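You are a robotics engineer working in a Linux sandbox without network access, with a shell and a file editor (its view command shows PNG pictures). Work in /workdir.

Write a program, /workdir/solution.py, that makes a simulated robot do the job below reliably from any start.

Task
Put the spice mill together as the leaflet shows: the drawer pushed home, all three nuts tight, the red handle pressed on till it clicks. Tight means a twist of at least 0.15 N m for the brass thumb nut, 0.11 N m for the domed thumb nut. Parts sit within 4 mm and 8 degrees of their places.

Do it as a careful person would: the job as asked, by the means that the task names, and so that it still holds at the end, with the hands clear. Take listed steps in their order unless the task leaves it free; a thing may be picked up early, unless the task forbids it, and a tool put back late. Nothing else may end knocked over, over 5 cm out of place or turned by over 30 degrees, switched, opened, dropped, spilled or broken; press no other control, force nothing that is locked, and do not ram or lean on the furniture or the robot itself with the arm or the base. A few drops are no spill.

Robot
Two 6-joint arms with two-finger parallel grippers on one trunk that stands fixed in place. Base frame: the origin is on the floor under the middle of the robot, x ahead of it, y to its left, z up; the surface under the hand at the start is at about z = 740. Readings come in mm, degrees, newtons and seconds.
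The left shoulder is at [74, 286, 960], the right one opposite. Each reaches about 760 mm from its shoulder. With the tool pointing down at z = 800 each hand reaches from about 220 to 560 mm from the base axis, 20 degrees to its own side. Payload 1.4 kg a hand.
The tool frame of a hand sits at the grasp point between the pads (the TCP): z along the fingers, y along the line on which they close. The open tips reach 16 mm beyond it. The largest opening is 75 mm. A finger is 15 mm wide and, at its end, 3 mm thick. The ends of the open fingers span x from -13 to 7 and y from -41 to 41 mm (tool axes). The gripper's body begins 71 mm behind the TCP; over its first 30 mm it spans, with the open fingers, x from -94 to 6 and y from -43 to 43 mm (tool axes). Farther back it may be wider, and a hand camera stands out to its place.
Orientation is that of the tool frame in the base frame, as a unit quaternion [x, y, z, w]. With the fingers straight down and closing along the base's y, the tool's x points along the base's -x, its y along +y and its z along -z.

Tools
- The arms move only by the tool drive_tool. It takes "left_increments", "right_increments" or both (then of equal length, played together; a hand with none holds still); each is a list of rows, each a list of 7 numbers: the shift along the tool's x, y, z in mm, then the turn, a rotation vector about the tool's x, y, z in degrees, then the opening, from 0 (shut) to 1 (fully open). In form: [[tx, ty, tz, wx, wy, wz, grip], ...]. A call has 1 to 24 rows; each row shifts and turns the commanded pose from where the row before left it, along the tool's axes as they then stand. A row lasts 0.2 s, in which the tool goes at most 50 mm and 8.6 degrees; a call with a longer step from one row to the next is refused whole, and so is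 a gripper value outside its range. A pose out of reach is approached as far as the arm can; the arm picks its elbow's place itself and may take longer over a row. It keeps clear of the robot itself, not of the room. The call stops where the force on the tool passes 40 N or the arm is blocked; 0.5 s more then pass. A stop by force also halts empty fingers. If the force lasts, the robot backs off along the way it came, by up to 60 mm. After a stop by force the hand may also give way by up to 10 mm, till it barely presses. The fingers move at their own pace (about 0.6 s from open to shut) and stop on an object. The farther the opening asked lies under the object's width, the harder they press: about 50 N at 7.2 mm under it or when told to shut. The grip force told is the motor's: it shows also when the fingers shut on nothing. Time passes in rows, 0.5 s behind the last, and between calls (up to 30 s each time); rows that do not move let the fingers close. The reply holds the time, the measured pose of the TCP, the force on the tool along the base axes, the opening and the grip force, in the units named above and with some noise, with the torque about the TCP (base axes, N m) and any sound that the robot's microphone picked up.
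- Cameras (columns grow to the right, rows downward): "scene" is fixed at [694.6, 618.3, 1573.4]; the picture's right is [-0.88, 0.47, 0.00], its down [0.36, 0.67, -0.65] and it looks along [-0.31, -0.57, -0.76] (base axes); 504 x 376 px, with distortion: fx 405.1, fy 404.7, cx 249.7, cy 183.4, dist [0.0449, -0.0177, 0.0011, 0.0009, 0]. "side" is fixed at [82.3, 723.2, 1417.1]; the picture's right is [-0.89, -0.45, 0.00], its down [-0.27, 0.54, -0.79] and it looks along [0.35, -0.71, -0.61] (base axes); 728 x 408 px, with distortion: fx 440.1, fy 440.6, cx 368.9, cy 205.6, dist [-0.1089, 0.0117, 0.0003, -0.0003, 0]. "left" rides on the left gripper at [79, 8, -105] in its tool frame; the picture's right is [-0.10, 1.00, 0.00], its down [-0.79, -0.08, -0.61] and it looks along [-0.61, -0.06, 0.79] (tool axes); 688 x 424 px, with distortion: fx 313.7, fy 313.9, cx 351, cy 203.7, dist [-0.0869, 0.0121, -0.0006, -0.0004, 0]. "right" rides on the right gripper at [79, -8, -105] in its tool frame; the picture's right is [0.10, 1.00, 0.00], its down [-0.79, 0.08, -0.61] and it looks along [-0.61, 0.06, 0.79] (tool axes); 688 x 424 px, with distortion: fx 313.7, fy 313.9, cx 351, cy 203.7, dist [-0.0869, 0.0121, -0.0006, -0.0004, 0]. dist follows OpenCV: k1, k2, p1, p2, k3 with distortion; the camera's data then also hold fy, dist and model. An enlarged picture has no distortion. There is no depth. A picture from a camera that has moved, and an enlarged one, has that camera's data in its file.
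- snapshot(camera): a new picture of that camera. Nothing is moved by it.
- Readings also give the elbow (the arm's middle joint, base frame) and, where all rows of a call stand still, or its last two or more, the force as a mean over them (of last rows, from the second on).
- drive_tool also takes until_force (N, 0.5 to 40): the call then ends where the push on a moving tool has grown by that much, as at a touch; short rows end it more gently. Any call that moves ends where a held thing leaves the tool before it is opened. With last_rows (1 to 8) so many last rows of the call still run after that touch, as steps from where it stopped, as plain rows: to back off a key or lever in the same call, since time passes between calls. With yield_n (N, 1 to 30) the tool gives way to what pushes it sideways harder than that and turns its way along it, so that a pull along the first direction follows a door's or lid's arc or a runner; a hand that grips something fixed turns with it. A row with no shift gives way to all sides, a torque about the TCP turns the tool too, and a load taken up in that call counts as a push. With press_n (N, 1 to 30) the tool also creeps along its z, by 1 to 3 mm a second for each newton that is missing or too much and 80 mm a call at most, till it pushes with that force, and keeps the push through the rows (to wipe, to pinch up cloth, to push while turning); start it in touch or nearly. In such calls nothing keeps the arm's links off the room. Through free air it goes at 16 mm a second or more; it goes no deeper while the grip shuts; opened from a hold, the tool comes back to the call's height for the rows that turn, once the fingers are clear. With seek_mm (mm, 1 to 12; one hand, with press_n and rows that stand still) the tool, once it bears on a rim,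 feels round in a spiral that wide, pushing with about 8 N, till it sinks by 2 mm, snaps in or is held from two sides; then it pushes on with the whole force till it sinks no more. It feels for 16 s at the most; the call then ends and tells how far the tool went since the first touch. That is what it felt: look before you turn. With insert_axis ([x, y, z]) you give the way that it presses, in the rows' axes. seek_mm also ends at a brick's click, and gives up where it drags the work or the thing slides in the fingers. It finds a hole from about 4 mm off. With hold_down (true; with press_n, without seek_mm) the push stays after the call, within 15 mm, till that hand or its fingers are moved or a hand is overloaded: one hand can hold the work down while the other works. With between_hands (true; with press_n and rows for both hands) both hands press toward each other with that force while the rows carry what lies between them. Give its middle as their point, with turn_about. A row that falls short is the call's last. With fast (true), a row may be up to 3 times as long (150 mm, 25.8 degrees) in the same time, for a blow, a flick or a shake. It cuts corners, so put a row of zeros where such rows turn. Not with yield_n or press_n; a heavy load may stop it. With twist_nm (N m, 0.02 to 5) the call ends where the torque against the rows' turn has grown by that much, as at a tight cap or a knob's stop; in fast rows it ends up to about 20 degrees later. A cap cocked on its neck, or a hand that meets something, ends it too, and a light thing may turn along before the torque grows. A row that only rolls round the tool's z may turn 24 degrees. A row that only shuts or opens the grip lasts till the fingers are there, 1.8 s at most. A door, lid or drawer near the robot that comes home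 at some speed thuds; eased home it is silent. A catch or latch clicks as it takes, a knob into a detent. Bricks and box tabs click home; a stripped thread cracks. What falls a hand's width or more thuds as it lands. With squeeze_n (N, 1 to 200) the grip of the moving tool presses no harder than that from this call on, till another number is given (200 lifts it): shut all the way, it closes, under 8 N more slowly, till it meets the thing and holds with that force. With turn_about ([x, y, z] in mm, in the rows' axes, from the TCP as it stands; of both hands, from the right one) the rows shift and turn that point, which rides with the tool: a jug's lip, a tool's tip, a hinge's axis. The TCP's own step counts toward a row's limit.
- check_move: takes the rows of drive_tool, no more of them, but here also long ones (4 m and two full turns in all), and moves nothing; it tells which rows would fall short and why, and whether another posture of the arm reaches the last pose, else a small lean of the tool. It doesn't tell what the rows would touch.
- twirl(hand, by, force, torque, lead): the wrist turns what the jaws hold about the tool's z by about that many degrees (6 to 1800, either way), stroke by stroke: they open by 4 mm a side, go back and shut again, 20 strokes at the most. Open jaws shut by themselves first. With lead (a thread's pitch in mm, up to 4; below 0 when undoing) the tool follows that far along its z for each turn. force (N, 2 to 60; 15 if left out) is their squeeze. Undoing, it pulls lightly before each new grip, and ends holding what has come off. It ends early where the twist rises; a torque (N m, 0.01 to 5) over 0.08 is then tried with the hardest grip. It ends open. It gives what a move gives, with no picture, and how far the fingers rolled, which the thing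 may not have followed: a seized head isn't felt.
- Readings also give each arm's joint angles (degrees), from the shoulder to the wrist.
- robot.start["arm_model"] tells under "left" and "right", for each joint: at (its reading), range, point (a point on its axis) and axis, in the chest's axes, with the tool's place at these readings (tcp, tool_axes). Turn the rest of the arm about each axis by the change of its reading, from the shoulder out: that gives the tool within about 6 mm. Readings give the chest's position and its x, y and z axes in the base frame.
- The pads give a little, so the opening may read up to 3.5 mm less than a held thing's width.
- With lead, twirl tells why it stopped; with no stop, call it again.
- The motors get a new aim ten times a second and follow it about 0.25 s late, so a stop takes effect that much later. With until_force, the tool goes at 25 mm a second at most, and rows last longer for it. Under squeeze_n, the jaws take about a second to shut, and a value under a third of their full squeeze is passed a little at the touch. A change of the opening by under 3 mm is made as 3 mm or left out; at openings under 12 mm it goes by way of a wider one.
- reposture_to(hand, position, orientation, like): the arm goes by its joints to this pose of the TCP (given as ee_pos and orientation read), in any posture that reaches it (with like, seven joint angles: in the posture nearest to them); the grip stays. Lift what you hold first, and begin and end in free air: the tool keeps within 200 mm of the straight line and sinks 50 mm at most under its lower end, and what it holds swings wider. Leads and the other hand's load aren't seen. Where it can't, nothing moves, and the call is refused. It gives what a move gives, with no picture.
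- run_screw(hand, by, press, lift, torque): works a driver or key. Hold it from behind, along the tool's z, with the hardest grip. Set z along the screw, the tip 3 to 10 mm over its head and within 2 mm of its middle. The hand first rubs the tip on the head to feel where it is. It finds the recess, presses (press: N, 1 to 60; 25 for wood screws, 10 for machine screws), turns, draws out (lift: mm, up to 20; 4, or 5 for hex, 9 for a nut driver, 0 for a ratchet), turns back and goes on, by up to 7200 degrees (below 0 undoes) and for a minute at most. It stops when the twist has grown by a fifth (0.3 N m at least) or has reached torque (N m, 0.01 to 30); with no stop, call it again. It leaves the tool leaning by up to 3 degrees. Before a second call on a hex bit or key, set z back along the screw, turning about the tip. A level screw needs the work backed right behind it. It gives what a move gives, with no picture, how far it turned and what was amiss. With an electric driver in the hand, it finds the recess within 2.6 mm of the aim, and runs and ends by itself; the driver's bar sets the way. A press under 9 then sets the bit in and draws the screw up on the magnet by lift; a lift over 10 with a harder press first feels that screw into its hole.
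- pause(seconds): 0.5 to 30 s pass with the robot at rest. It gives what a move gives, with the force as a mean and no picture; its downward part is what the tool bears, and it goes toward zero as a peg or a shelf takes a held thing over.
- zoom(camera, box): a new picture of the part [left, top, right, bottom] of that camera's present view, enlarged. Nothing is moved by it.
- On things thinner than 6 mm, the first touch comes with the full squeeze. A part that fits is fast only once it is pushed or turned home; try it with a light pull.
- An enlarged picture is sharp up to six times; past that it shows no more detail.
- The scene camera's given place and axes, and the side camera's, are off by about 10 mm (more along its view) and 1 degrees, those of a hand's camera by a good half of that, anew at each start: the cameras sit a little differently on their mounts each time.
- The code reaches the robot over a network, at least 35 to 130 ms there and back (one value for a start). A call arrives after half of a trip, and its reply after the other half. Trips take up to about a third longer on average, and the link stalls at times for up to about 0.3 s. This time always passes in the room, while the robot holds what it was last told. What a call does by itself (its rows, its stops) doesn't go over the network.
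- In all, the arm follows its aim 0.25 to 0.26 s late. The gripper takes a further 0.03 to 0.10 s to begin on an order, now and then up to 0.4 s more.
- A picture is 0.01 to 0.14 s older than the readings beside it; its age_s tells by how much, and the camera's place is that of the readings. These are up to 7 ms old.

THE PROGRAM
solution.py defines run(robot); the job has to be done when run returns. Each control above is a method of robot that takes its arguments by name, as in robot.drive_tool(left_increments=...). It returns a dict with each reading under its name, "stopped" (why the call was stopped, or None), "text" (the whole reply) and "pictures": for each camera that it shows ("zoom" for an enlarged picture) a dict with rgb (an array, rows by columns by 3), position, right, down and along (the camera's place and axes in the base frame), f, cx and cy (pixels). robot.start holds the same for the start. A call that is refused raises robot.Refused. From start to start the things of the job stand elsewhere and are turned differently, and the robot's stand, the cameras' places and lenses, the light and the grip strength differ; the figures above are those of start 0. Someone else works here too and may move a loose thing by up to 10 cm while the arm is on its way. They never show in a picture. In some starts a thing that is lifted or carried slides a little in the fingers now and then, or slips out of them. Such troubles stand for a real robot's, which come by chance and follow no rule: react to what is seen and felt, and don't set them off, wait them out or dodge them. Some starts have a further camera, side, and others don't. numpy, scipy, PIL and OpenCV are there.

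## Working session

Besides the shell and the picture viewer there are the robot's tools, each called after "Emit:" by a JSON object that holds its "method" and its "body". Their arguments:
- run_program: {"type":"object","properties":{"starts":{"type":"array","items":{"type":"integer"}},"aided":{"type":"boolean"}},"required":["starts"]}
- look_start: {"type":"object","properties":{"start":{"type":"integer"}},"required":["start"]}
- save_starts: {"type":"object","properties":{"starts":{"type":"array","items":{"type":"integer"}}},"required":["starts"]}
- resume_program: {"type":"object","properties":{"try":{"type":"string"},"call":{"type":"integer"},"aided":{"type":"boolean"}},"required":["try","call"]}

Start 0 reads:
time: 0.0
left_ee_pos: [267.2, 55.5, 988.5]
left_orientation: [0.002, 1.0, 0.001, 0.001]
left_contact_force: [0.1, -0.2, 0.2]
left_ft_torque: [-0.01, -0.01, -0.05]
left_grip_width: 74.9
left_finger_force: 0.0
left_joint angles: [44.3, 17.4, 0.0, 82.5, 80.0, 90.1, 44.1]
left_elbow: [130.9, 230.9, 1211.9]
right_ee_pos: [351.6, -239.3, 987.9]
right_orientation: [0.002, 1.0, 0.001, 0.0]
right_contact_force: [0.2, -0.3, 0.0]
right_ft_torque: [0.0, 0.01, -0.02]
right_grip_width: 74.9
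right_finger_force: 0.1
right_joint angles: [10.2, 15.1, 0.0, 85.6, 79.3, 89.9, 10.4]
right_elbow: [148.0, -283.9, 1214.9]
chest position: [-0.1, -0.1, 960.0]
chest axes: [[1.0, 0.0, 0.0], [0.0, 1.0, 0.0], [0.0, 0.0, 1.0]]
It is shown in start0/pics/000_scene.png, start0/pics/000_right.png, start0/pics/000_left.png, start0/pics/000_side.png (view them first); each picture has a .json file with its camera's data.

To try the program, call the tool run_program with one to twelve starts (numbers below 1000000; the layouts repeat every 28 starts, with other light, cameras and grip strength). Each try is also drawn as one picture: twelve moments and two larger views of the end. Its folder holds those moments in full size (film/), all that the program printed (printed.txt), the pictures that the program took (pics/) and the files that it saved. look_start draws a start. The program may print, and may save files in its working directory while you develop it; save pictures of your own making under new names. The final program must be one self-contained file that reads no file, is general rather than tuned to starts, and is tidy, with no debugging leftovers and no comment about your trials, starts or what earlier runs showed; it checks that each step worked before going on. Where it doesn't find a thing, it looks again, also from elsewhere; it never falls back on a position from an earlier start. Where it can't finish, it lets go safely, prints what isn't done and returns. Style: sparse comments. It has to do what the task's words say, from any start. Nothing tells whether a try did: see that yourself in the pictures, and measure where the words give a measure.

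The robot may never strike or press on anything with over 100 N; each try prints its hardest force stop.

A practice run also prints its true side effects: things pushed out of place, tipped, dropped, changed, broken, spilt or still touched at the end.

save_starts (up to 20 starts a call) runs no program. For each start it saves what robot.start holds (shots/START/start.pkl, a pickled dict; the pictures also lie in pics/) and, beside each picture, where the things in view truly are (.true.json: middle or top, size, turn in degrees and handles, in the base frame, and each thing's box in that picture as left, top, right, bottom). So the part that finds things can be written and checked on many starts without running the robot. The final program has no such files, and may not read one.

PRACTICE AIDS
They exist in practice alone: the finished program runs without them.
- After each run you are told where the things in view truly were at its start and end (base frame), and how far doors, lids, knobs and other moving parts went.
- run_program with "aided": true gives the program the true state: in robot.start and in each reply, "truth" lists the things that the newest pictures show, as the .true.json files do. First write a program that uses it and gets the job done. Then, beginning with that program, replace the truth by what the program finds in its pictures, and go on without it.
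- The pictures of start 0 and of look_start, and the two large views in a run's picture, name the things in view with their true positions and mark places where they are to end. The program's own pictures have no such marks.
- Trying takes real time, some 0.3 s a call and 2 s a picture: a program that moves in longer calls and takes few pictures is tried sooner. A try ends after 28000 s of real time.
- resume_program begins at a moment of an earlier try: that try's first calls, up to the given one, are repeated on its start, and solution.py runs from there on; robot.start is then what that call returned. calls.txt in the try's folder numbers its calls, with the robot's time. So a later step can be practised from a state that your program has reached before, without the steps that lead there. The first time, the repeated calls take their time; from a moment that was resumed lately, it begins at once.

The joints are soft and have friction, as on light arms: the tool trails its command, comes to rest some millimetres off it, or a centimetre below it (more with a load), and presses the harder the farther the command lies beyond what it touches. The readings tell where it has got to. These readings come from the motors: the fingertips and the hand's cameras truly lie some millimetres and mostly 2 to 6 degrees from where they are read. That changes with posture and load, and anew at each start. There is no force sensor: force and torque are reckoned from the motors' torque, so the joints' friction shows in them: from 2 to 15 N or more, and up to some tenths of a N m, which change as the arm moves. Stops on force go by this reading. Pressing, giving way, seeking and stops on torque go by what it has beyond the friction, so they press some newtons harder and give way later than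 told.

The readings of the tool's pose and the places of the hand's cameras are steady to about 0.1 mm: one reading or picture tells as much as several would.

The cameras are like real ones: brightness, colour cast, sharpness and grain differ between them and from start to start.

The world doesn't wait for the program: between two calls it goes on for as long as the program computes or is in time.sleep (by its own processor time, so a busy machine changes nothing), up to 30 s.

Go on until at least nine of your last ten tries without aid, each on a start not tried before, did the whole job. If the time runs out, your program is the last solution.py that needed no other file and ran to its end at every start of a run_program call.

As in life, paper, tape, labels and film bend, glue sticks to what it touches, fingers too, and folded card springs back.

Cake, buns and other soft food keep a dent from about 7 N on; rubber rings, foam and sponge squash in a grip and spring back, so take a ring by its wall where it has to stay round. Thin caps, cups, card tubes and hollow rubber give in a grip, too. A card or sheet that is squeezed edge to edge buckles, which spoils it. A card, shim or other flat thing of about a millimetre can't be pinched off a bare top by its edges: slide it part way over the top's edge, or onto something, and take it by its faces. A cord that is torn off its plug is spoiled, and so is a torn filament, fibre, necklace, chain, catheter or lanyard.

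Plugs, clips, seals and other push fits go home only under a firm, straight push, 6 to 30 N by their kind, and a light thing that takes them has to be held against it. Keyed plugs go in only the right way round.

```bash
cd /workdir; ls -laR . | head -60; for f in start0/pics/*.json; do echo $f; cat $f; echo; done; nproc; free -g; python3 -V
```

```text
.:
total 16
drwxr-xr-x  4 agent agent 4096 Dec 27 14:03 .
drwxr-xr-x 22 root  root  4096 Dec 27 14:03 ..
drwxr-xr-x  2 agent agent 4096 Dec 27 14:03 pics
drwxr-xr-x  3 agent agent 4096 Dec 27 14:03 start0

./pics:
total 8
drwxr-xr-x 2 agent agent 4096 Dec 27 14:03 .
drwxr-xr-x 4 agent agent 4096 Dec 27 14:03 ..

./start0:
total 12
drwxr-xr-x 3 agent agent 4096 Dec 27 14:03 .
drwxr-xr-x 4 agent agent 4096 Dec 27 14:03 ..
drwxr-xr-x 2 agent agent 4096 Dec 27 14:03 pics

./start0/pics:
total 1464
drwxr-xr-x 2 agent agent   4096 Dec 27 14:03 .
drwxr-xr-x 3 agent agent   4096 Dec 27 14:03 ..
-rw-r--r-- 1 agent agent    276 Jan  1  1970 000_left.json
-rw-r--r-- 1 agent agent 356819 Jan  1  1970 000_left.png
-rw-r--r-- 1 agent agent    276 Jan  1  1970 000_right.json
-rw-r--r-- 1 agent agent 400805 Jan  1  1970 000_right.png
-rw-r--r-- 1 agent agent    274 Jan  1  1970 000_scene.json
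-rw-r--r-- 1 agent agent 291742 Jan  1  1970 000_scene.png
-rw-r--r-- 1 agent agent    273 Jan  1  1970 000_side.json
-rw-r--r-- 1 agent agent 416886 Jan  1  1970 000_side.png
start0/pics/000_left.json
{"position": [187.4, 64.2, 1093.7], "right": [0.0992, 0.9951, 0.0005], "down": [0.7858, -0.0786, 0.6135], "along": [0.6105, -0.0604, -0.7897], "f": 313.7, "cx": 351.0, "cy": 203.7, "fy": 313.9, "dist": [-0.0869, 0.0121, -0.0006, -0.0004, 0], "model": "radial", "age_s": 0.017}
start0/pics/000_right.json
{"position": [273.2, -247.1, 1092.3], "right": [-0.095, 0.9955, 0.0009], "down": [0.7872, 0.0746, 0.6121], "along": [0.6094, 0.0588, -0.7907], "f": 313.7, "cx": 351.0, "cy": 203.7, "fy": 313.9, "dist": [-0.0869, 0.0121, -0.0006, -0.0004, 0], "model": "radial", "age_s": 0.026}
start0/pics/000_scene.json
{"position": [694.6, 618.3, 1573.4], "right": [-0.8818, 0.4716, 0.0], "down": [0.3597, 0.6724, -0.6469], "along": [-0.3051, -0.5704, -0.7626], "f": 405.1, "cx": 249.7, "cy": 183.4, "fy": 404.7, "dist": [0.0449, -0.0177, 0.0011, 0.0009, 0], "model": "radial", "age_s": 0.015}
start0/pics/000_side.json
{"position": [82.3, 723.2, 1417.1], "right": [-0.8948, -0.4464, 0.0], "down": [-0.2717, 0.5446, -0.7935], "along": [0.3542, -0.71, -0.6086], "f": 440.1, "cx": 368.9, "cy": 205.6, "fy": 440.6, "dist": [-0.1089, 0.0117, 0.0003, -0.0003, 0], "model": "radial", "age_s": 0.038}
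2
               total        used        free      shared  buff/cache   available
Mem:               3           0           3           0           0           3
Swap:              0           0           0
Python 3.13.15
```

View /workdir/start0/pics/000_scene.png

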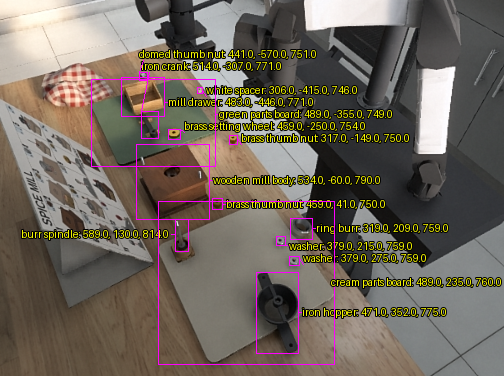

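View /workdir/start0/pics/000_right.png

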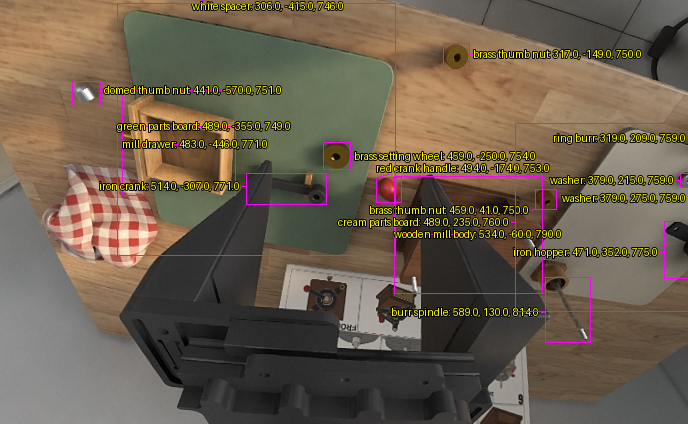

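View /workdir/start0/pics/000_left.png

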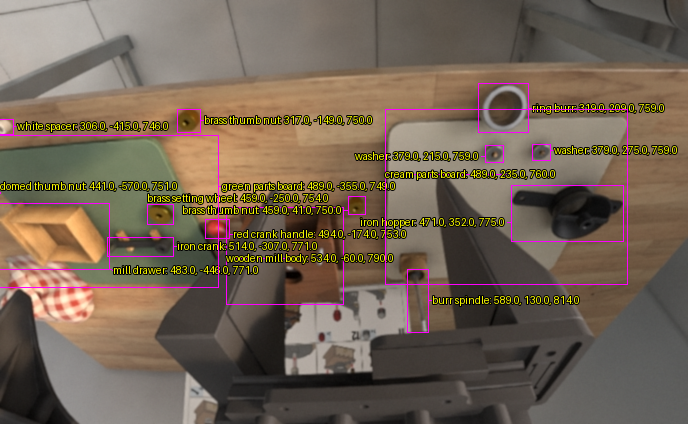

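View /workdir/start0/pics/000_side.png

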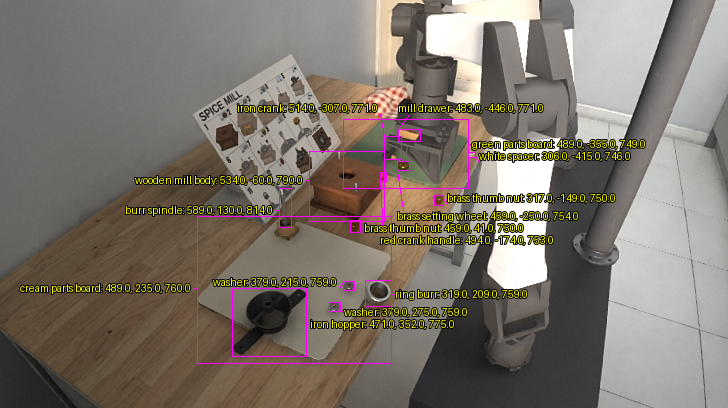

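Emit:
{"method": "save_starts", "body": {"starts": [0,1,2,3,4,5,6,7,8,9,10,11,12,13]}}

```text
shots/0: start.pkl, pics/000_scene.true.json, pics/000_right.true.json, pics/000_left.true.json, pics/000_side.true.json
shots/1: start.pkl, pics/000_scene.true.json, pics/000_right.true.json, pics/000_left.true.json, pics/000_side.true.json
shots/2: start.pkl, pics/000_scene.true.json, pics/000_right.true.json, pics/000_left.true.json, pics/000_side.true.json
shots/3: start.pkl, pics/000_scene.true.json, pics/000_right.true.json, pics/000_left.true.json, pics/000_side.true.json
shots/4: start.pkl, pics/000_scene.true.json, pics/000_right.true.json, pics/000_left.true.json, pics/000_side.true.json
shots/5: start.pkl, pics/000_scene.true.json, pics/000_right.true.json, pics/000_left.true.json, pics/000_side.true.json
shots/6: start.pkl, pics/000_scene.true.json, pics/000_right.true.json, pics/000_left.true.json, pics/000_side.true.json
shots/7: start.pkl, pics/000_scene.true.json, pics/000_right.true.json, pics/000_left.true.json, pics/000_side.true.json
shots/8: start.pkl, pics/000_scene.true.json, pics/000_right.true.json, pics/000_left.true.json, pics/000_side.true.json
shots/9: start.pkl, pics/000_scene.true.json, pics/000_right.true.json, pics/000_left.true.json, pics/000_side.true.json
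shots/10: start.pkl, pics/000_scene.true.json, pics/000_right.true.json, pics/000_left.true.json, pics/000_side.true.json
shots/11: start.pkl, pics/000_scene.true.json, pics/000_right.true.json, pics/000_left.true.json, pics/000_side.true.json
shots/12: start.pkl, pics/000_scene.true.json, pics/000_right.true.json, pics/000_left.true.json, pics/000_side.true.json
shots/13: start.pkl, pics/000_scene.true.json, pics/000_right.true.json, pics/000_left.true.json, pics/000_side.true.json
```

```bash
cd /workdir; cat > solution.py <<'E'
import numpy as np, pickle
def run(robot):
    s=robot.start
    for k,v in s.items():
        if k!='pictures': print(k, v)
    print([m for m in dir(robot)])
    if 'side' in s['pictures']:
        r=robot.zoom(camera='side',box=[185,45,345,225])
        print(r['text'])
        r=robot.zoom(camera='side',box=[190,50,310,150])
        r=robot.zoom(camera='side',box=[220,120,340,225])
    r=robot.zoom(camera='scene',box=[0,100,160,310])
    print({k:(v if k!='rgb' else v.shape) for k,v in r['pictures']['zoom'].items()})
E
```

```text
(no output)
```

Emit:
{"method": "run_program", "body": {"starts": [0], "aided": true}}

```text
start 0: the program ran to its end; ended at 0 s after 4 calls; force stops 0; side effects: none; picture: runs/002_start0/film.png
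truly, at the start (base frame, mm): wooden mill body middle [534.0, -60.0, 790.0], turned -90.0 degrees; mill drawer middle [483.0, -446.0, 771.0], turned -4.0 degrees; ring burr middle [319.0, 209.0, 759.0], turned 174.0 degrees; burr spindle middle [589.0, 130.0, 814.0], turned -90.0 degrees; iron hopper middle [471.0, 352.0, 775.0], turned 81.0 degrees; washer middle [379.0, 215.0, 759.0], turned -90.0 degrees; washer middle [379.0, 275.0, 759.0], turned -90.0 degrees; white spacer middle [306.0, -415.0, 746.0], turned -67.0 degrees; brass setting wheel middle [459.0, -250.0, 754.0], turned 72.0 degrees; iron crank middle [514.0, -307.0, 771.0], turned -90.0 degrees; brass thumb nut middle [317.0, -149.0, 750.0], turned 134.0 degrees; brass thumb nut middle [459.0, 41.0, 750.0], turned 18.0 degrees; domed thumb nut middle [441.0, -570.0, 751.0], turned -61.0 degrees; red crank handle middle [494.0, -174.0, 753.0], turned -166.0 degrees; green parts board middle [489.0, -355.0, 749.0], turned -90.0 degrees; cream parts board middle [489.0, 235.0, 760.0], turned -90.0 degrees
truly, at the end (base frame, mm): wooden mill body middle [534.0, -60.0, 790.0], turned -90.0 degrees; mill drawer middle [483.0, -446.0, 771.0], turned -4.0 degrees; ring burr middle [319.0, 209.0, 759.0], turned 174.0 degrees; burr spindle middle [589.0, 130.0, 814.0], turned -90.0 degrees; iron hopper middle [471.0, 352.0, 775.0], turned 81.0 degrees; washer middle [379.0, 215.0, 759.0], turned -90.0 degrees; washer middle [379.0, 275.0, 759.0], turned -90.0 degrees; white spacer middle [306.0, -415.0, 746.0], turned -67.0 degrees; brass setting wheel middle [459.0, -250.0, 754.0], turned 72.0 degrees; iron crank middle [514.0, -307.0, 771.0], turned -90.0 degrees; brass thumb nut middle [317.0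, -149.0, 750.0], turned 134.0 degrees; brass thumb nut middle [459.0, 41.0, 750.0], turned 18.0 degrees; domed thumb nut middle [441.0, -570.0, 751.0], turned -61.0 degrees; red crank handle middle [494.0, -174.0, 753.0], turned -166.0 degrees; green parts board middle [489.0, -355.0, 749.0], turned -90.0 degrees; cream parts board middle [489.0, 235.0, 760.0], turned -90.0 degrees
 'yaw': -166.0, 'tilt': 90, 'foot_top_z': [740.0, 766.0]}, {'name': 'green parts board', 'centre': [489.0, -355.0, 749.0], 'size': [300.0, 300.0, 19.0], 'yaw': -90.0, 'tilt': 0, 'foot_top_z': [740.0, 759.0]}, {'name': 'cream parts board', 'centre': [489.0, 235.0, 760.0], 'size': [300.0, 300.0, 40.0], 'yaw': -90.0, 'tilt': 0, 'foot_top_z': [740.0, 780.0]}]
arm_model {'left': {'at': [44.27, 17.39, 0.0, 82.54, 80.04, 90.12, 44.12], 'range': [[-148.0, 173.0], [-88.0, 118.0], [0.0, 0.0], [2.0, 175.0], [-88.0, 88.0], [2.0, 178.0], [-118.0, 118.0]], 'point': [[60.0, 300.0, -40.9], [74.3, 286.0, 0.0], [74.3, 286.0, 0.0], [130.8, 230.9, 251.9], [311.0, 55.2, 268.8], [339.3, 27.7, 194.8], [311.1, 55.3, 159.5]], 'axis': [[0.0, 0.0, -1.0], [0.6981, 0.716, 0.0], [0.0, 0.0, 0.0], [0.6981, 0.716, 0.0], [0.6981, 0.716, 0.0], [0.716, -0.6981, 0.0005], [-0.0018, -0.0012, 1.0]], 'slides': [False, False, False, False, False, False, False], 'tcp': [267.4, 55.5, 28.4], 'tool_axes': [[-1.0, 0.0027, -0.0018], [0.0027, 1.0, 0.0012], [0.0018, 0.0012, -1.0]]}, 'right': {'at': [10.17, 15.13, 0.0, 85.59, 79.26, 89.91, 10.36], 'range': [[-148.0, 173.0], [-88.0, 118.0], [0.0, 0.0], [2.0, 175.0], [-88.0, 88.0], [2.0, 178.0], [-118.0, 118.0]], 'point': [[60.0, -300.0, -40.9], [79.7, -296.4, 0.0], [79.7, -296.4, 0.0], [147.5, -284.3, 254.8], [395.5, -239.8, 268.2], [434.4, -232.8, 194.2], [395.5, -239.8, 158.9]], 'axis': [[0.0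, 0.0, 1.0], [-0.1766, 0.9843, 0.0], [0.0, 0.0, 0.0], [-0.1766, 0.9843, 0.0], [-0.1766, 0.9843, 0.0], [-0.9843, -0.1766, -0.0003], [0.0, 0.0016, -1.0]], 'slides': [False, False, False, False, False, False, False], 'tcp': [351.5, -239.4, 27.9], 'tool_axes': [[-1.0, 0.0033, 0.0], [0.0033, 1.0, 0.0016], [0.0, 0.0016, -1.0]]}}
['Refused', '__class__', '__delattr__', '__dict__', '__dir__', '__doc__', '__eq__', '__firstlineno__', '__format__', '__ge__', '__getattr__', '__getattribute__', '__getstate__', '__gt__', '__hash__', '__init__', '__init_subclass__', '__le__', '__lt__', '__module__', '__ne__', '__new__', '__reduce__', '__reduce_ex__', '__repr__', '__setattr__', '__sizeof__', '__static_attributes__', '__str__', '__subclasshook__', '__weakref__', '_answer', '_n', 'start']
2.20 times; it has an f, cx and cy of its own
{'position': array([ 694.6,  618.3, 1573.4]), 'right': array([-0.8818,  0.4716,  0.    ]), 'down': array([ 0.3597,  0.6724, -0.6469]), 'along': array([-0.3051, -0.5704, -0.7626]), 'f': 729.0, 'cx': 463.2, 'cy': 149.7, 'age_s': 0.019, 'rgb': (376, 504, 3)}
```

```bash
cd /workdir; ls -R runs | head -50; cat runs/002_start0/printed.txt | cut -c1-6000; cat shots/0/pics/000_side.true.json
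```

```text
runs:
002_start0

runs/002_start0:
calls.txt
film
film.png
pics
printed.txt
solution.py

runs/002_start0/film:
00_0s.png
01_0s.png
02_0s.png
03_0s.png
04_0s.png
05_0s.png
06_0s.png
07_0s.png
08_0s.png
09_0s.png
10_0s.png
11_0s.png

runs/002_start0/pics:
000_left.json
000_left.png
000_right.json
000_right.png
000_scene.json
000_scene.png
000_side.json
000_side.png
001_zoom.json
001_zoom.png
002_zoom.json
002_zoom.png
003_zoom.json
003_zoom.png
004_zoom.json
004_zoom.png
stopped None
text time: 0.0
left_ee_pos: [267.2, 55.5, 988.5]
left_orientation: [0.002, 1.0, 0.001, 0.001]
left_contact_force: [0.1, -0.2, 0.2]
left_ft_torque: [-0.01, -0.01, -0.05]
left_grip_width: 74.9
left_finger_force: 0.0
left_joint angles: [44.3, 17.4, 0.0, 82.5, 80.0, 90.1, 44.1]
left_elbow: [130.9, 230.9, 1211.9]
right_ee_pos: [351.6, -239.3, 987.9]
right_orientation: [0.002, 1.0, 0.001, 0.0]
right_contact_force: [0.2, -0.3, 0.0]
right_ft_torque: [0.0, 0.01, -0.02]
right_grip_width: 74.9
right_finger_force: 0.1
right_joint angles: [10.2, 15.1, 0.0, 85.6, 79.3, 89.9, 10.4]
right_elbow: [148.0, -283.9, 1214.9]
chest position: [-0.1, -0.1, 960.0]
chest axes: [[1.0, 0.0, 0.0], [0.0, 1.0, 0.0], [0.0, 0.0, 1.0]]
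time 0.0
left_ee_pos [267.2, 55.5, 988.5]
left_orientation [0.002, 1.0, 0.001, 0.001]
left_contact_force [0.1, -0.2, 0.2]
left_ft_torque [-0.01, -0.01, -0.05]
left_grip_width 74.9
left_finger_force 0.0
left_joint angles [44.3, 17.4, 0.0, 82.5, 80.0, 90.1, 44.1]
left_elbow [130.9, 230.9, 1211.9]
right_ee_pos [351.6, -239.3, 987.9]
right_orientation [0.002, 1.0, 0.001, 0.0]
right_contact_force [0.2, -0.3, 0.0]
right_ft_torque [0.0, 0.01, -0.02]
right_grip_width 74.9
right_finger_force 0.1
right_joint angles [10.2, 15.1, 0.0, 85.6, 79.3, 89.9, 10.4]
right_elbow [148.0, -283.9, 1214.9]
chest position [-0.1, -0.1, 960.0]
chest axes [[1.0, 0.0, 0.0], [0.0, 1.0, 0.0], [0.0, 0.0, 1.0]]
truth [{'name': 'wooden mill body', 'centre': [534.0, -60.0, 790.0], 'size': [144.0, 142.0, 100.0], 'yaw': -90.0, 'tilt': 0, 'foot_top_z': [740.0, 840.0]}, {'name': 'mill drawer', 'centre': [483.0, -446.0, 771.0], 'size': [106.0, 128.0, 42.0], 'yaw': -4.0, 'tilt': 0, 'foot_top_z': [750.0, 792.0]}, {'name': 'ring burr', 'centre': [319.0, 209.0, 759.0], 'size': [49.0, 49.0, 28.0], 'yaw': 174.0, 'tilt': 16, 'foot_top_z': [738.0, 780.0]}, {'name': 'burr spindle', 'centre': [589.0, 130.0, 814.0], 'size': [27.0, 27.0, 124.0], 'yaw': -90.0, 'tilt': 0, 'foot_top_z': [752.0, 876.0]}, {'name': 'iron hopper', 'centre': [471.0, 352.0, 775.0], 'size': [176.0, 84.0, 50.0], 'yaw': 81.0, 'tilt': 0, 'foot_top_z': [750.0, 800.0]}, {'name': 'washer', 'centre': [379.0, 215.0, 759.0], 'size': [21.0, 21.0, 3.0], 'yaw': -90.0, 'tilt': 0, 'foot_top_z': [758.0, 761.0]}, {'name': 'washer', 'centre': [379.0, 275.0, 759.0], 'size': [21.0, 21.0, 3.0], 'yaw': -90.0, 'tilt': 0, 'foot_top_z': [758.0, 761.0]}, {'name': 'white spacer', 'centre': [306.0, -415.0, 746.0], 'size': [16.0, 16.0, 12.0], 'yaw': -67.0, 'tilt': 0, 'foot_top_z':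 [740.0, 752.0]}, {'name': 'brass setting wheel', 'centre': [459.0, -250.0, 754.0], 'size': [34.0, 34.0, 9.0], 'yaw': 72.0, 'tilt': 0, 'foot_top_z': [750.0, 759.0]}, {'name': 'iron crank', 'centre': [514.0, -307.0, 771.0], 'size': [107.0, 22.0, 24.0], 'yaw': -90.0, 'tilt': 0, 'foot_top_z': [759.0, 783.0]}, {'name': 'brass thumb nut', 'centre': [317.0, -149.0, 750.0], 'size': [23.0, 23.0, 20.0], 'yaw': 134.0, 'tilt': 0, 'foot_top_z': [740.0, 760.0]}, {'name': 'brass thumb nut', 'centre': [459.0, 41.0, 750.0], 'size': [23.0, 23.0, 20.0], 'yaw': 18.0, 'tilt': 0, 'foot_top_z': [740.0, 760.0]}, {'name': 'domed thumb nut', 'centre': [441.0, -570.0, 751.0], 'size': [22.0, 22.0, 23.0], 'yaw': -61.0, 'tilt': 90, 'foot_top_z': [736.0, 767.0]}, {'name': 'red crank handle', 'centre': [494.0, -174.0, 753.0], 'size': [26.0, 26.0, 33.0], 'yaw': -166.0, 'tilt': 90, 'foot_top_z': [740.0, 766.0]}, {'name': 'green parts board', 'centre': [489.0, -355.0, 749.0], 'size': [300.0, 300.0, 19.0], 'yaw': -90.0, 'tilt': 0, 'foot_top_z': [740.0, 759.0]}, {'name': 'cream parts board', 'centre': [489.0, 235.0, 760.0], 'size': [300.0, 300.0, 40.0], 'yaw': -90.0, 'tilt': 0, 'foot_top_z': [740.0, 780.0]}]
arm_model {'left': {'at': [44.27, 17.39, 0.0, 82.54, 80.04, 90.12, 44.12], 'range': [[-148.0, 173.0], [-88.0, 118.0], [0.0, 0.0], [2.0, 175.0], [-88.0, 88.0], [2.0, 178.0], [-118.0, 118.0]], 'point': [[60.0, 300.0, -40.9], [74.3, 286.0, 0.0], [74.3, 286.0, 0.0], [130.8, 230.9, 251.9], [311.0, 55.2, 268.8], [339.3, 27.7, 194.8], [311.1, 55.3, 159.5]], 'axis': [[0.0, 0.0, -1.0], [0.6981, 0.716, 0.0], [0.0, 0.0, 0.0], [0.6981, 0.716, 0.0], [0.6981, 0.716, 0.0], [0.716, -0.6981, 0.0005], [-0.0018, -0.0012, 1.0]], 'slides': [False, False, False, False, False, False, False], 'tcp': [267.4, 55.5, 28.4], 'tool_axes':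 [[-1.0, 0.0027, -0.0018], [0.0027, 1.0, 0.0012], [0.0018, 0.0012, -1.0]]}, 'right': {'at': [10.17, 15.13, 0.0, 85.59, 79.26, 89.91, 10.36], 'range': [[-148.0, 173.0], [-88.0, 118.0], [0.0, 0.0], [2.0, 175.0], [-88.0, 88.0], [2.0, 178.0], [-118.0, 118.0]], 'point': [[60.0, -300.0, -40.9], [79.7, -296.4, 0.0], [79.7, -296.4, 0.0], [147.5, -284.3, 254.8], [395.5, -239.8, 268.2], [434.4, -232.8, 194.2], [395.5, -239.8, 158.9]], 'axis': [[0.0, 0.0, 1.0], [-0.1766, 0.9843, 0.0], [0.0, 0.0, 0.0], [-0.1766, 0.9843, 0.0], [-0.1766, 0.9843, 0.0], [-0.9843, -0.1766, -0.0003], [0.0, 0.0016, -1.0]], 'slides': [False, False, False, False, False, False, False], 'tcp': [351.5, -239.4, 27.9], 'tool_axes': [[-1.0, 0.0033, 0.0], [0.0033, 1.0, 0.0016], [0.0, 0.0016, -1.0]]}}
['Refused', '__class__', '__delattr__', '__dict__', '__dir__', '__doc__', '__eq__', '__firstlineno__', '__format__', '__ge__', '__getattr__', '__getattribute__', '__getstate__', '__gt__', '__hash__', '__init__', '__init_subclass__', '__le__', '__lt__', '__module__', '__ne__', '__new__', '__reduce__', '__reduce_ex__', '__repr__', '__setattr__', '__sizeof__', '__static_attributes__', '__str__', '__subclasshook__', '__weakref__', '_answer', '_n', 'start']
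2.20 times; it has an f, cx and cy of its own
{'position': array([ 694.6,  618.3, 1573.4]), 'right': array([-0.8818,  0.4716,  0.    ]), 'down': array([ 0.3597,  0.6724, -0.6469]), 'along': array([-0.3051, -0.5704, -0.7626]), 'f': 729.0, 'cx': 463.2, 'cy': 149.7, 'age_s': 0.019, 'rgb': (376, 504, 3)}
{"time_s": 0.0, "things": [{"name": "wooden mill body", "centre": [534.0, -60.0, 790.0], "size": [144.0, 142.0, 100.0], "yaw": -90.0, "tilt": 0, "foot_top_z": [740.0, 840.0], "box": [309, 151, 384, 221]}, {"name": "mill drawer", "centre": [483.0, -446.0, 771.0], "size": [106.0, 128.0, 42.0], "yaw": -4.0, "tilt": 0, "foot_top_z": [750.0, 792.0], "box": [398, 129, 420, 141]}, {"name": "ring burr", "centre": [319.0, 209.0, 759.0], "size": [49.0, 49.0, 28.0], "yaw": 174.0, "tilt": 16, "foot_top_z": [738.0, 780.0], "box": [365, 280, 391, 306]}, {"name": "burr spindle", "centre": [589.0, 130.0, 814.0], "size": [27.0, 27.0, 124.0], "yaw": -90.0, "tilt": 0, "foot_top_z": [752.0, 876.0], "box": [279, 188, 291, 227]}, {"name": "iron hopper", "centre": [471.0, 352.0, 775.0], "size": [176.0, 84.0, 50.0], "yaw": 81.0, "tilt": 0, "foot_top_z": [750.0, 800.0], "box": [232, 288, 306, 356]}, {"name": "washer", "centre": [379.0, 215.0, 759.0], "size": [21.0, 21.0, 3.0], "yaw": -90.0, "tilt": 0, "foot_top_z": [758.0, 761.0], "box": [343, 281, 354, 290]}, {"name": "washer", "centre": [379.0, 275.0, 759.0], "size": [21.0, 21.0, 3.0], "yaw": -90.0, "tilt": 0, "foot_top_z": [758.0, 761.0], "box": [329, 302, 340, 311]}, {"name": "white spacer", "centre": [306.0, -415.0, 746.0], "size": [16.0, 16.0, 12.0], "yaw": -67.0, "tilt": 0, "foot_top_z": [740.0, 752.0], "box": [468, 152, 475, 157]}, {"name": "brass setting wheel", "centre": [459.0, -250.0, 754.0], "size": [34.0, 34.0, 9.0], "yaw": 72.0, "tilt":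 0, "foot_top_z": [750.0, 759.0], "box": [397, 161, 409, 170]}, {"name": "iron crank", "centre": [514.0, -307.0, 771.0], "size": [107.0, 22.0, 24.0], "yaw": -90.0, "tilt": 0, "foot_top_z": [759.0, 783.0], "box": [384, 136, 401, 159]}, {"name": "brass thumb nut", "centre": [317.0, -149.0, 750.0], "size": [23.0, 23.0, 20.0], "yaw": 134.0, "tilt": 0, "foot_top_z": [740.0, 760.0], "box": [434, 195, 443, 205]}, {"name": "brass thumb nut", "centre": [459.0, 41.0, 750.0], "size": [23.0, 23.0, 20.0], "yaw": 18.0, "tilt": 0, "foot_top_z": [740.0, 760.0], "box": [350, 220, 360, 232]}, {"name": "domed thumb nut", "centre": [441.0, -570.0, 751.0], "size": [22.0, 22.0, 23.0], "yaw": -61.0, "tilt": 90, "foot_top_z": [736.0, 767.0]}, {"name": "red crank handle", "centre": [494.0, -174.0, 753.0], "size": [26.0, 26.0, 33.0], "yaw": -166.0, "tilt": 90, "foot_top_z": [740.0, 766.0], "box": [380, 172, 386, 181]}, {"name": "green parts board", "centre": [489.0, -355.0, 749.0], "size": [300.0, 300.0, 19.0], "yaw": -90.0, "tilt": 0, "foot_top_z": [740.0, 759.0], "box": [343, 119, 468, 188]}, {"name": "cream parts board", "centre": [489.0, 235.0, 760.0], "size": [300.0, 300.0, 40.0], "yaw": -90.0, "tilt": 0, "foot_top_z": [740.0, 780.0], "box": [197, 216, 391, 363]}]}
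```

View /workdir/runs/002_start0/pics/001_zoom.png

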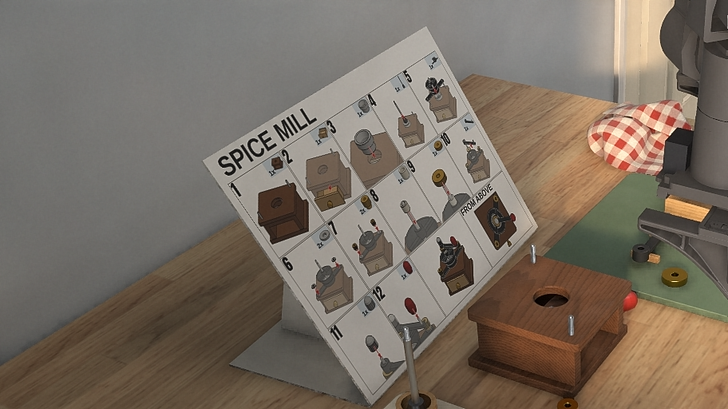

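View /workdir/runs/002_start0/pics/002_zoom.png

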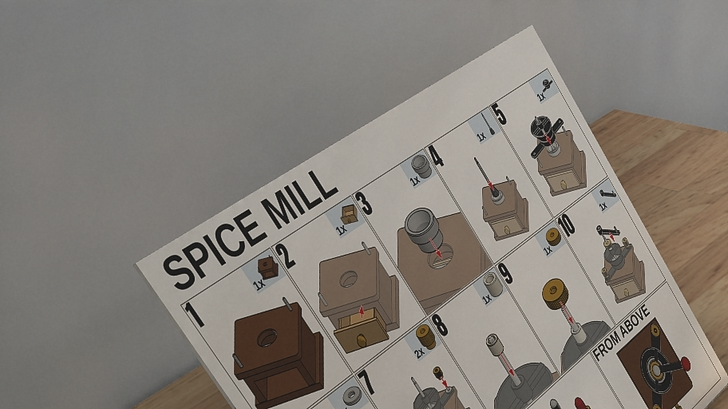

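View /workdir/runs/002_start0/film.png

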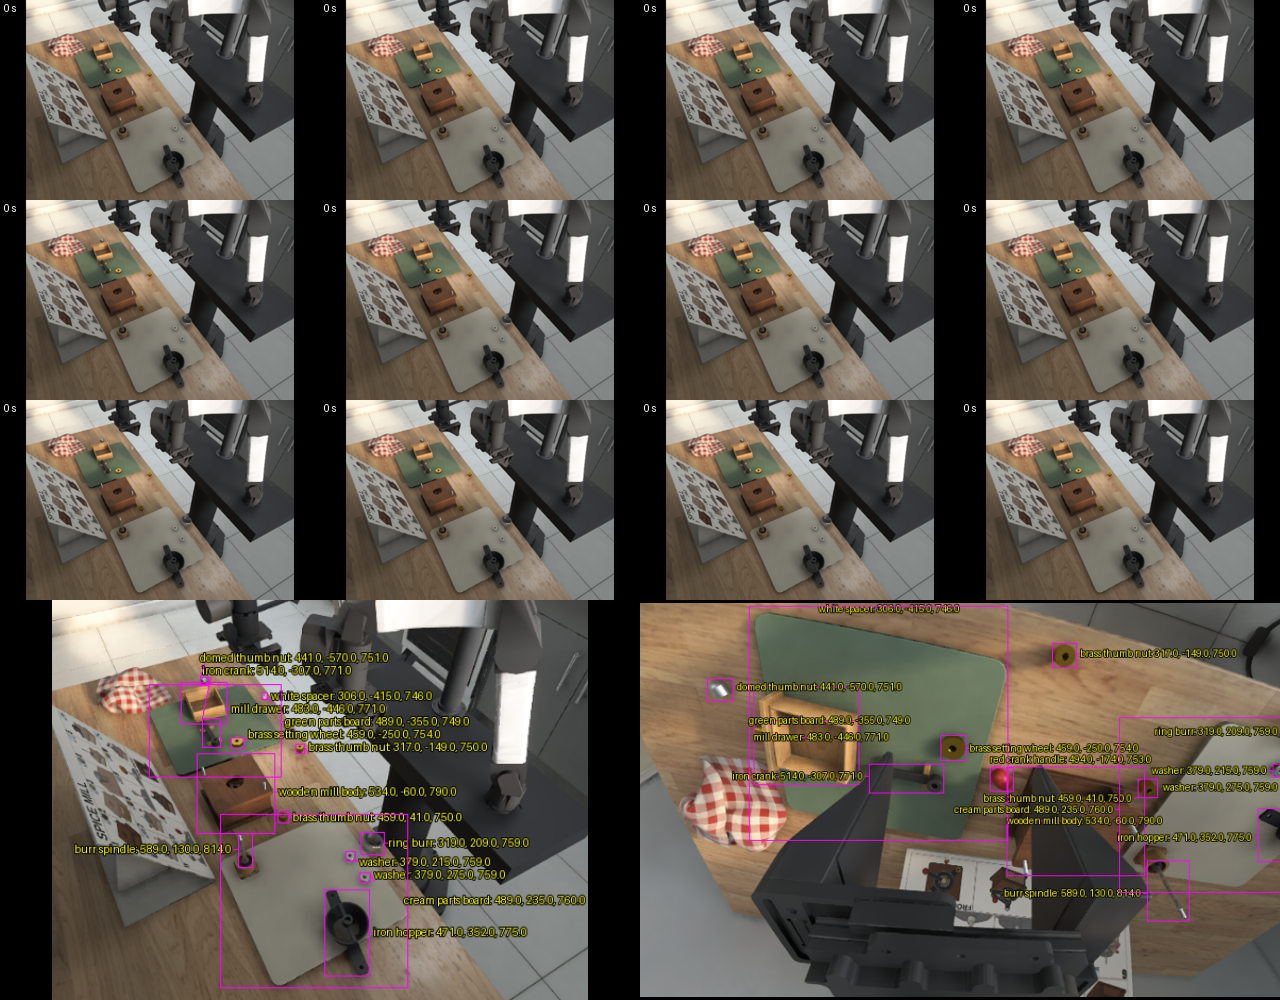

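```bash
cd /workdir; cat > solution.py <<'E'
import numpy as np, pickle
from scipy.spatial.transform import Rotation as Ro
def run(robot):
    s=robot.start
    # right hand: tilt forward to look at leaflet
    rows=[[0,0,0,0,-5,0,1]]*6
    r=robot.drive_tool(left_increments=[[0,0,-10,0,0,0,1]]*2+[[0,20,0,0,0,0,1]]*8)
    print(r['text'], r['pictures'].keys())
    r=robot.drive_tool(right_increments=[[0,20,0,0,0,0,1]]*8+[[0,0,0,0,-6,0,1]]*8)
    print(r['text'], r['pictures'].keys())
    r=robot.snapshot(camera='right')
    print(r['text'])
    for b in ([190,70,260,125],[240,50,320,110],[210,110,290,165],[270,90,345,150],[240,150,310,215],[280,130,345,190]):
        robot.zoom(camera='side',box=b)
E
```

```text
(no output)
```

Emit:
{"method": "run_program", "body": {"starts": [0], "aided": true}}

```text
start 0: the program ran to its end; ended at 7 s after 9 calls; force stops 0; side effects: none; picture: runs/003_start0/film.png
truly, at the start (base frame, mm): wooden mill body middle [534.0, -60.0, 790.0], turned -90.0 degrees; mill drawer middle [483.0, -446.0, 771.0], turned -4.0 degrees; ring burr middle [319.0, 209.0, 759.0], turned 174.0 degrees; burr spindle middle [589.0, 130.0, 814.0], turned -90.0 degrees; iron hopper middle [471.0, 352.0, 775.0], turned 81.0 degrees; washer middle [379.0, 215.0, 759.0], turned -90.0 degrees; washer middle [379.0, 275.0, 759.0], turned -90.0 degrees; white spacer middle [306.0, -415.0, 746.0], turned -67.0 degrees; brass setting wheel middle [459.0, -250.0, 754.0], turned 72.0 degrees; iron crank middle [514.0, -307.0, 771.0], turned -90.0 degrees; brass thumb nut middle [317.0, -149.0, 750.0], turned 134.0 degrees; brass thumb nut middle [459.0, 41.0, 750.0], turned 18.0 degrees; domed thumb nut middle [441.0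, -570.0, 751.0], turned -61.0 degrees; red crank handle middle [494.0, -174.0, 753.0], turned -166.0 degrees; green parts board middle [489.0, -355.0, 749.0], turned -90.0 degrees; cream parts board middle [489.0, 235.0, 760.0], turned -90.0 degrees
truly, at the end (base frame, mm): wooden mill body middle [534.0, -60.0, 790.0], turned -90.0 degrees; mill drawer middle [483.0, -446.0, 771.0], turned -4.0 degrees; ring burr middle [319.0, 209.0, 759.0], turned 174.0 degrees; burr spindle middle [589.0, 130.0, 814.0], turned -90.0 degrees; iron hopper middle [471.0, 352.0, 775.0], turned 81.0 degrees; washer middle [379.0, 215.0, 759.0], turned -90.0 degrees; washer middle [379.0, 275.0, 759.0], turned -90.0 degrees; white spacer middle [306.0, -415.0, 746.0], turned -67.0 degrees; brass setting wheel middle [459.0, -250.0, 754.0], turned 72.0 degrees; iron crank middle [514.0, -307.0, 771.0], turned -90.0 degrees; brass thumb nut middle [317.0, -149.0, 750.0], turned 134.0 degrees; brass thumb nut middle [459.0, 41.0, 750.0], turned 18.0 degrees; domed thumb nut middle [441.0, -570.0, 751.0], turned -61.0 degrees; red crank handle middle [494.0, -174.0, 753.0], turned -166.0 degrees; cream parts board middle [489.0, 235.0, 760.0], turned -90.0 degrees; green parts board middle [489.0, -355.0, 749.0], turned -90.0 degrees
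time: 2.6
left_ee_pos: [269.0, 218.1, 1008.8]
left_orientation: [0.001, 1.0, 0.004, 0.004]
left_contact_force: [1.5, -1.2, 0.9]
left_ft_torque: [0.03, -0.05, 0.0]
left_grip_width: 74.9
left_finger_force: 0.0
left_joint angles: [18.3, -1.2, 0.0, 99.2, 81.8, 90.6, 18.3]
left_elbow: [74.0, 295.0, 1224.0]
right_ee_pos: [351.6, -239.5, 987.9]
right_orientation: [0.002, 1.0, 0.001, 0.0]
right_contact_force: [-0.1, -1.0, -0.4]
right_ft_torque: [-0.04, -0.01, 0.03]
right_grip_width: 74.9
right_finger_force: 0.0
right_joint angles: [10.1, 15.1, 0.0, 85.6, 79.3, 89.9, 10.4]
right_elbow: [148.0, -283.9, 1214.9]
left joints allow a turn about the tool's z of: [150.0, -100.0]
chest position: [-0.1, -0.1, 960.0]
chest axes: [[1.0, 0.0, 0.0], [0.0, 1.0, 0.0], [0.0, 0.0, 1.0]] dict_keys([])
time: 6.4
left_ee_pos: [269.0, 217.8, 1008.7]
left_orientation: [0.001, 1.0, 0.004, 0.004]
left_contact_force: [1.2, 0.2, 0.1]
left_ft_torque: [0.05, -0.03, 0.03]
left_grip_width: 74.9
left_finger_force: 0.0
left_joint angles: [18.4, -1.2, 0.0, 99.2, 81.8, 90.6, 18.3]
left_elbow: [74.0, 295.0, 1224.0]
right_ee_pos: [351.5, -79.6, 987.5]
right_orientation: [0.004, 0.915, 0.002, 0.404]
right_contact_force: [1.0, 0.9, 1.0]
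right_ft_torque: [-0.02, 0.05, 0.0]
right_grip_width: 74.9
right_finger_force: 0.0
right_joint angles: [48.1, -3.9, 0.0, 115.0, 32.6, 123.4, 37.3]
right_elbow: [61.0, -297.8, 1222.9]
right joints allow a turn about the tool's z of: [80.0, -160.0]
chest position: [-0.1, -0.1, 960.0]
chest axes: [[1.0, 0.0, 0.0], [0.0, 1.0, 0.0], [0.0, 0.0, 1.0]] dict_keys([])
taken
```

```bash
cd /workdir; ls runs/003_start0/pics; cat > mont.py <<'E'
import sys
from PIL import Image, ImageDraw
def mont(files,out,cols=2,scale=1.0,rot=False):
    ims=[Image.open(f).convert('RGB') for f in files]
    if rot: ims=[i.rotate(180) for i in ims]
    ims=[i.resize((int(i.width*scale),int(i.height*scale)),Image.LANCZOS) for i in ims]
    w=max(i.width for i in ims);h=max(i.height for i in ims)
    rows=(len(ims)+cols-1)//cols
    M=Image.new('RGB',(w*cols,h*rows))
    d=ImageDraw.Draw(M)
    for k,i in enumerate(ims):
        M.paste(i,((k%cols)*w,(k//cols)*h))
        d.text(((k%cols)*w+3,(k//cols)*h+3),'/'.join(files[k].split('/')[-3:]),fill=(255,255,0))
    M.save(out)
if __name__=='__main__':
    mont(sys.argv[4:],sys.argv[1],int(sys.argv[2]),float(sys.argv[3]))
E
python3 mont.py /tmp/m.png 2 1 runs/003_start0/pics/*zoom.png
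```

```text
000_left.json
000_left.png
000_right.json
000_right.png
000_scene.json
000_scene.png
000_side.json
000_side.png
004_right.json
004_right.png
005_zoom.json
005_zoom.png
006_zoom.json
006_zoom.png
007_zoom.json
007_zoom.png
008_zoom.json
008_zoom.png
009_zoom.json
009_zoom.png
010_zoom.json
010_zoom.png
```

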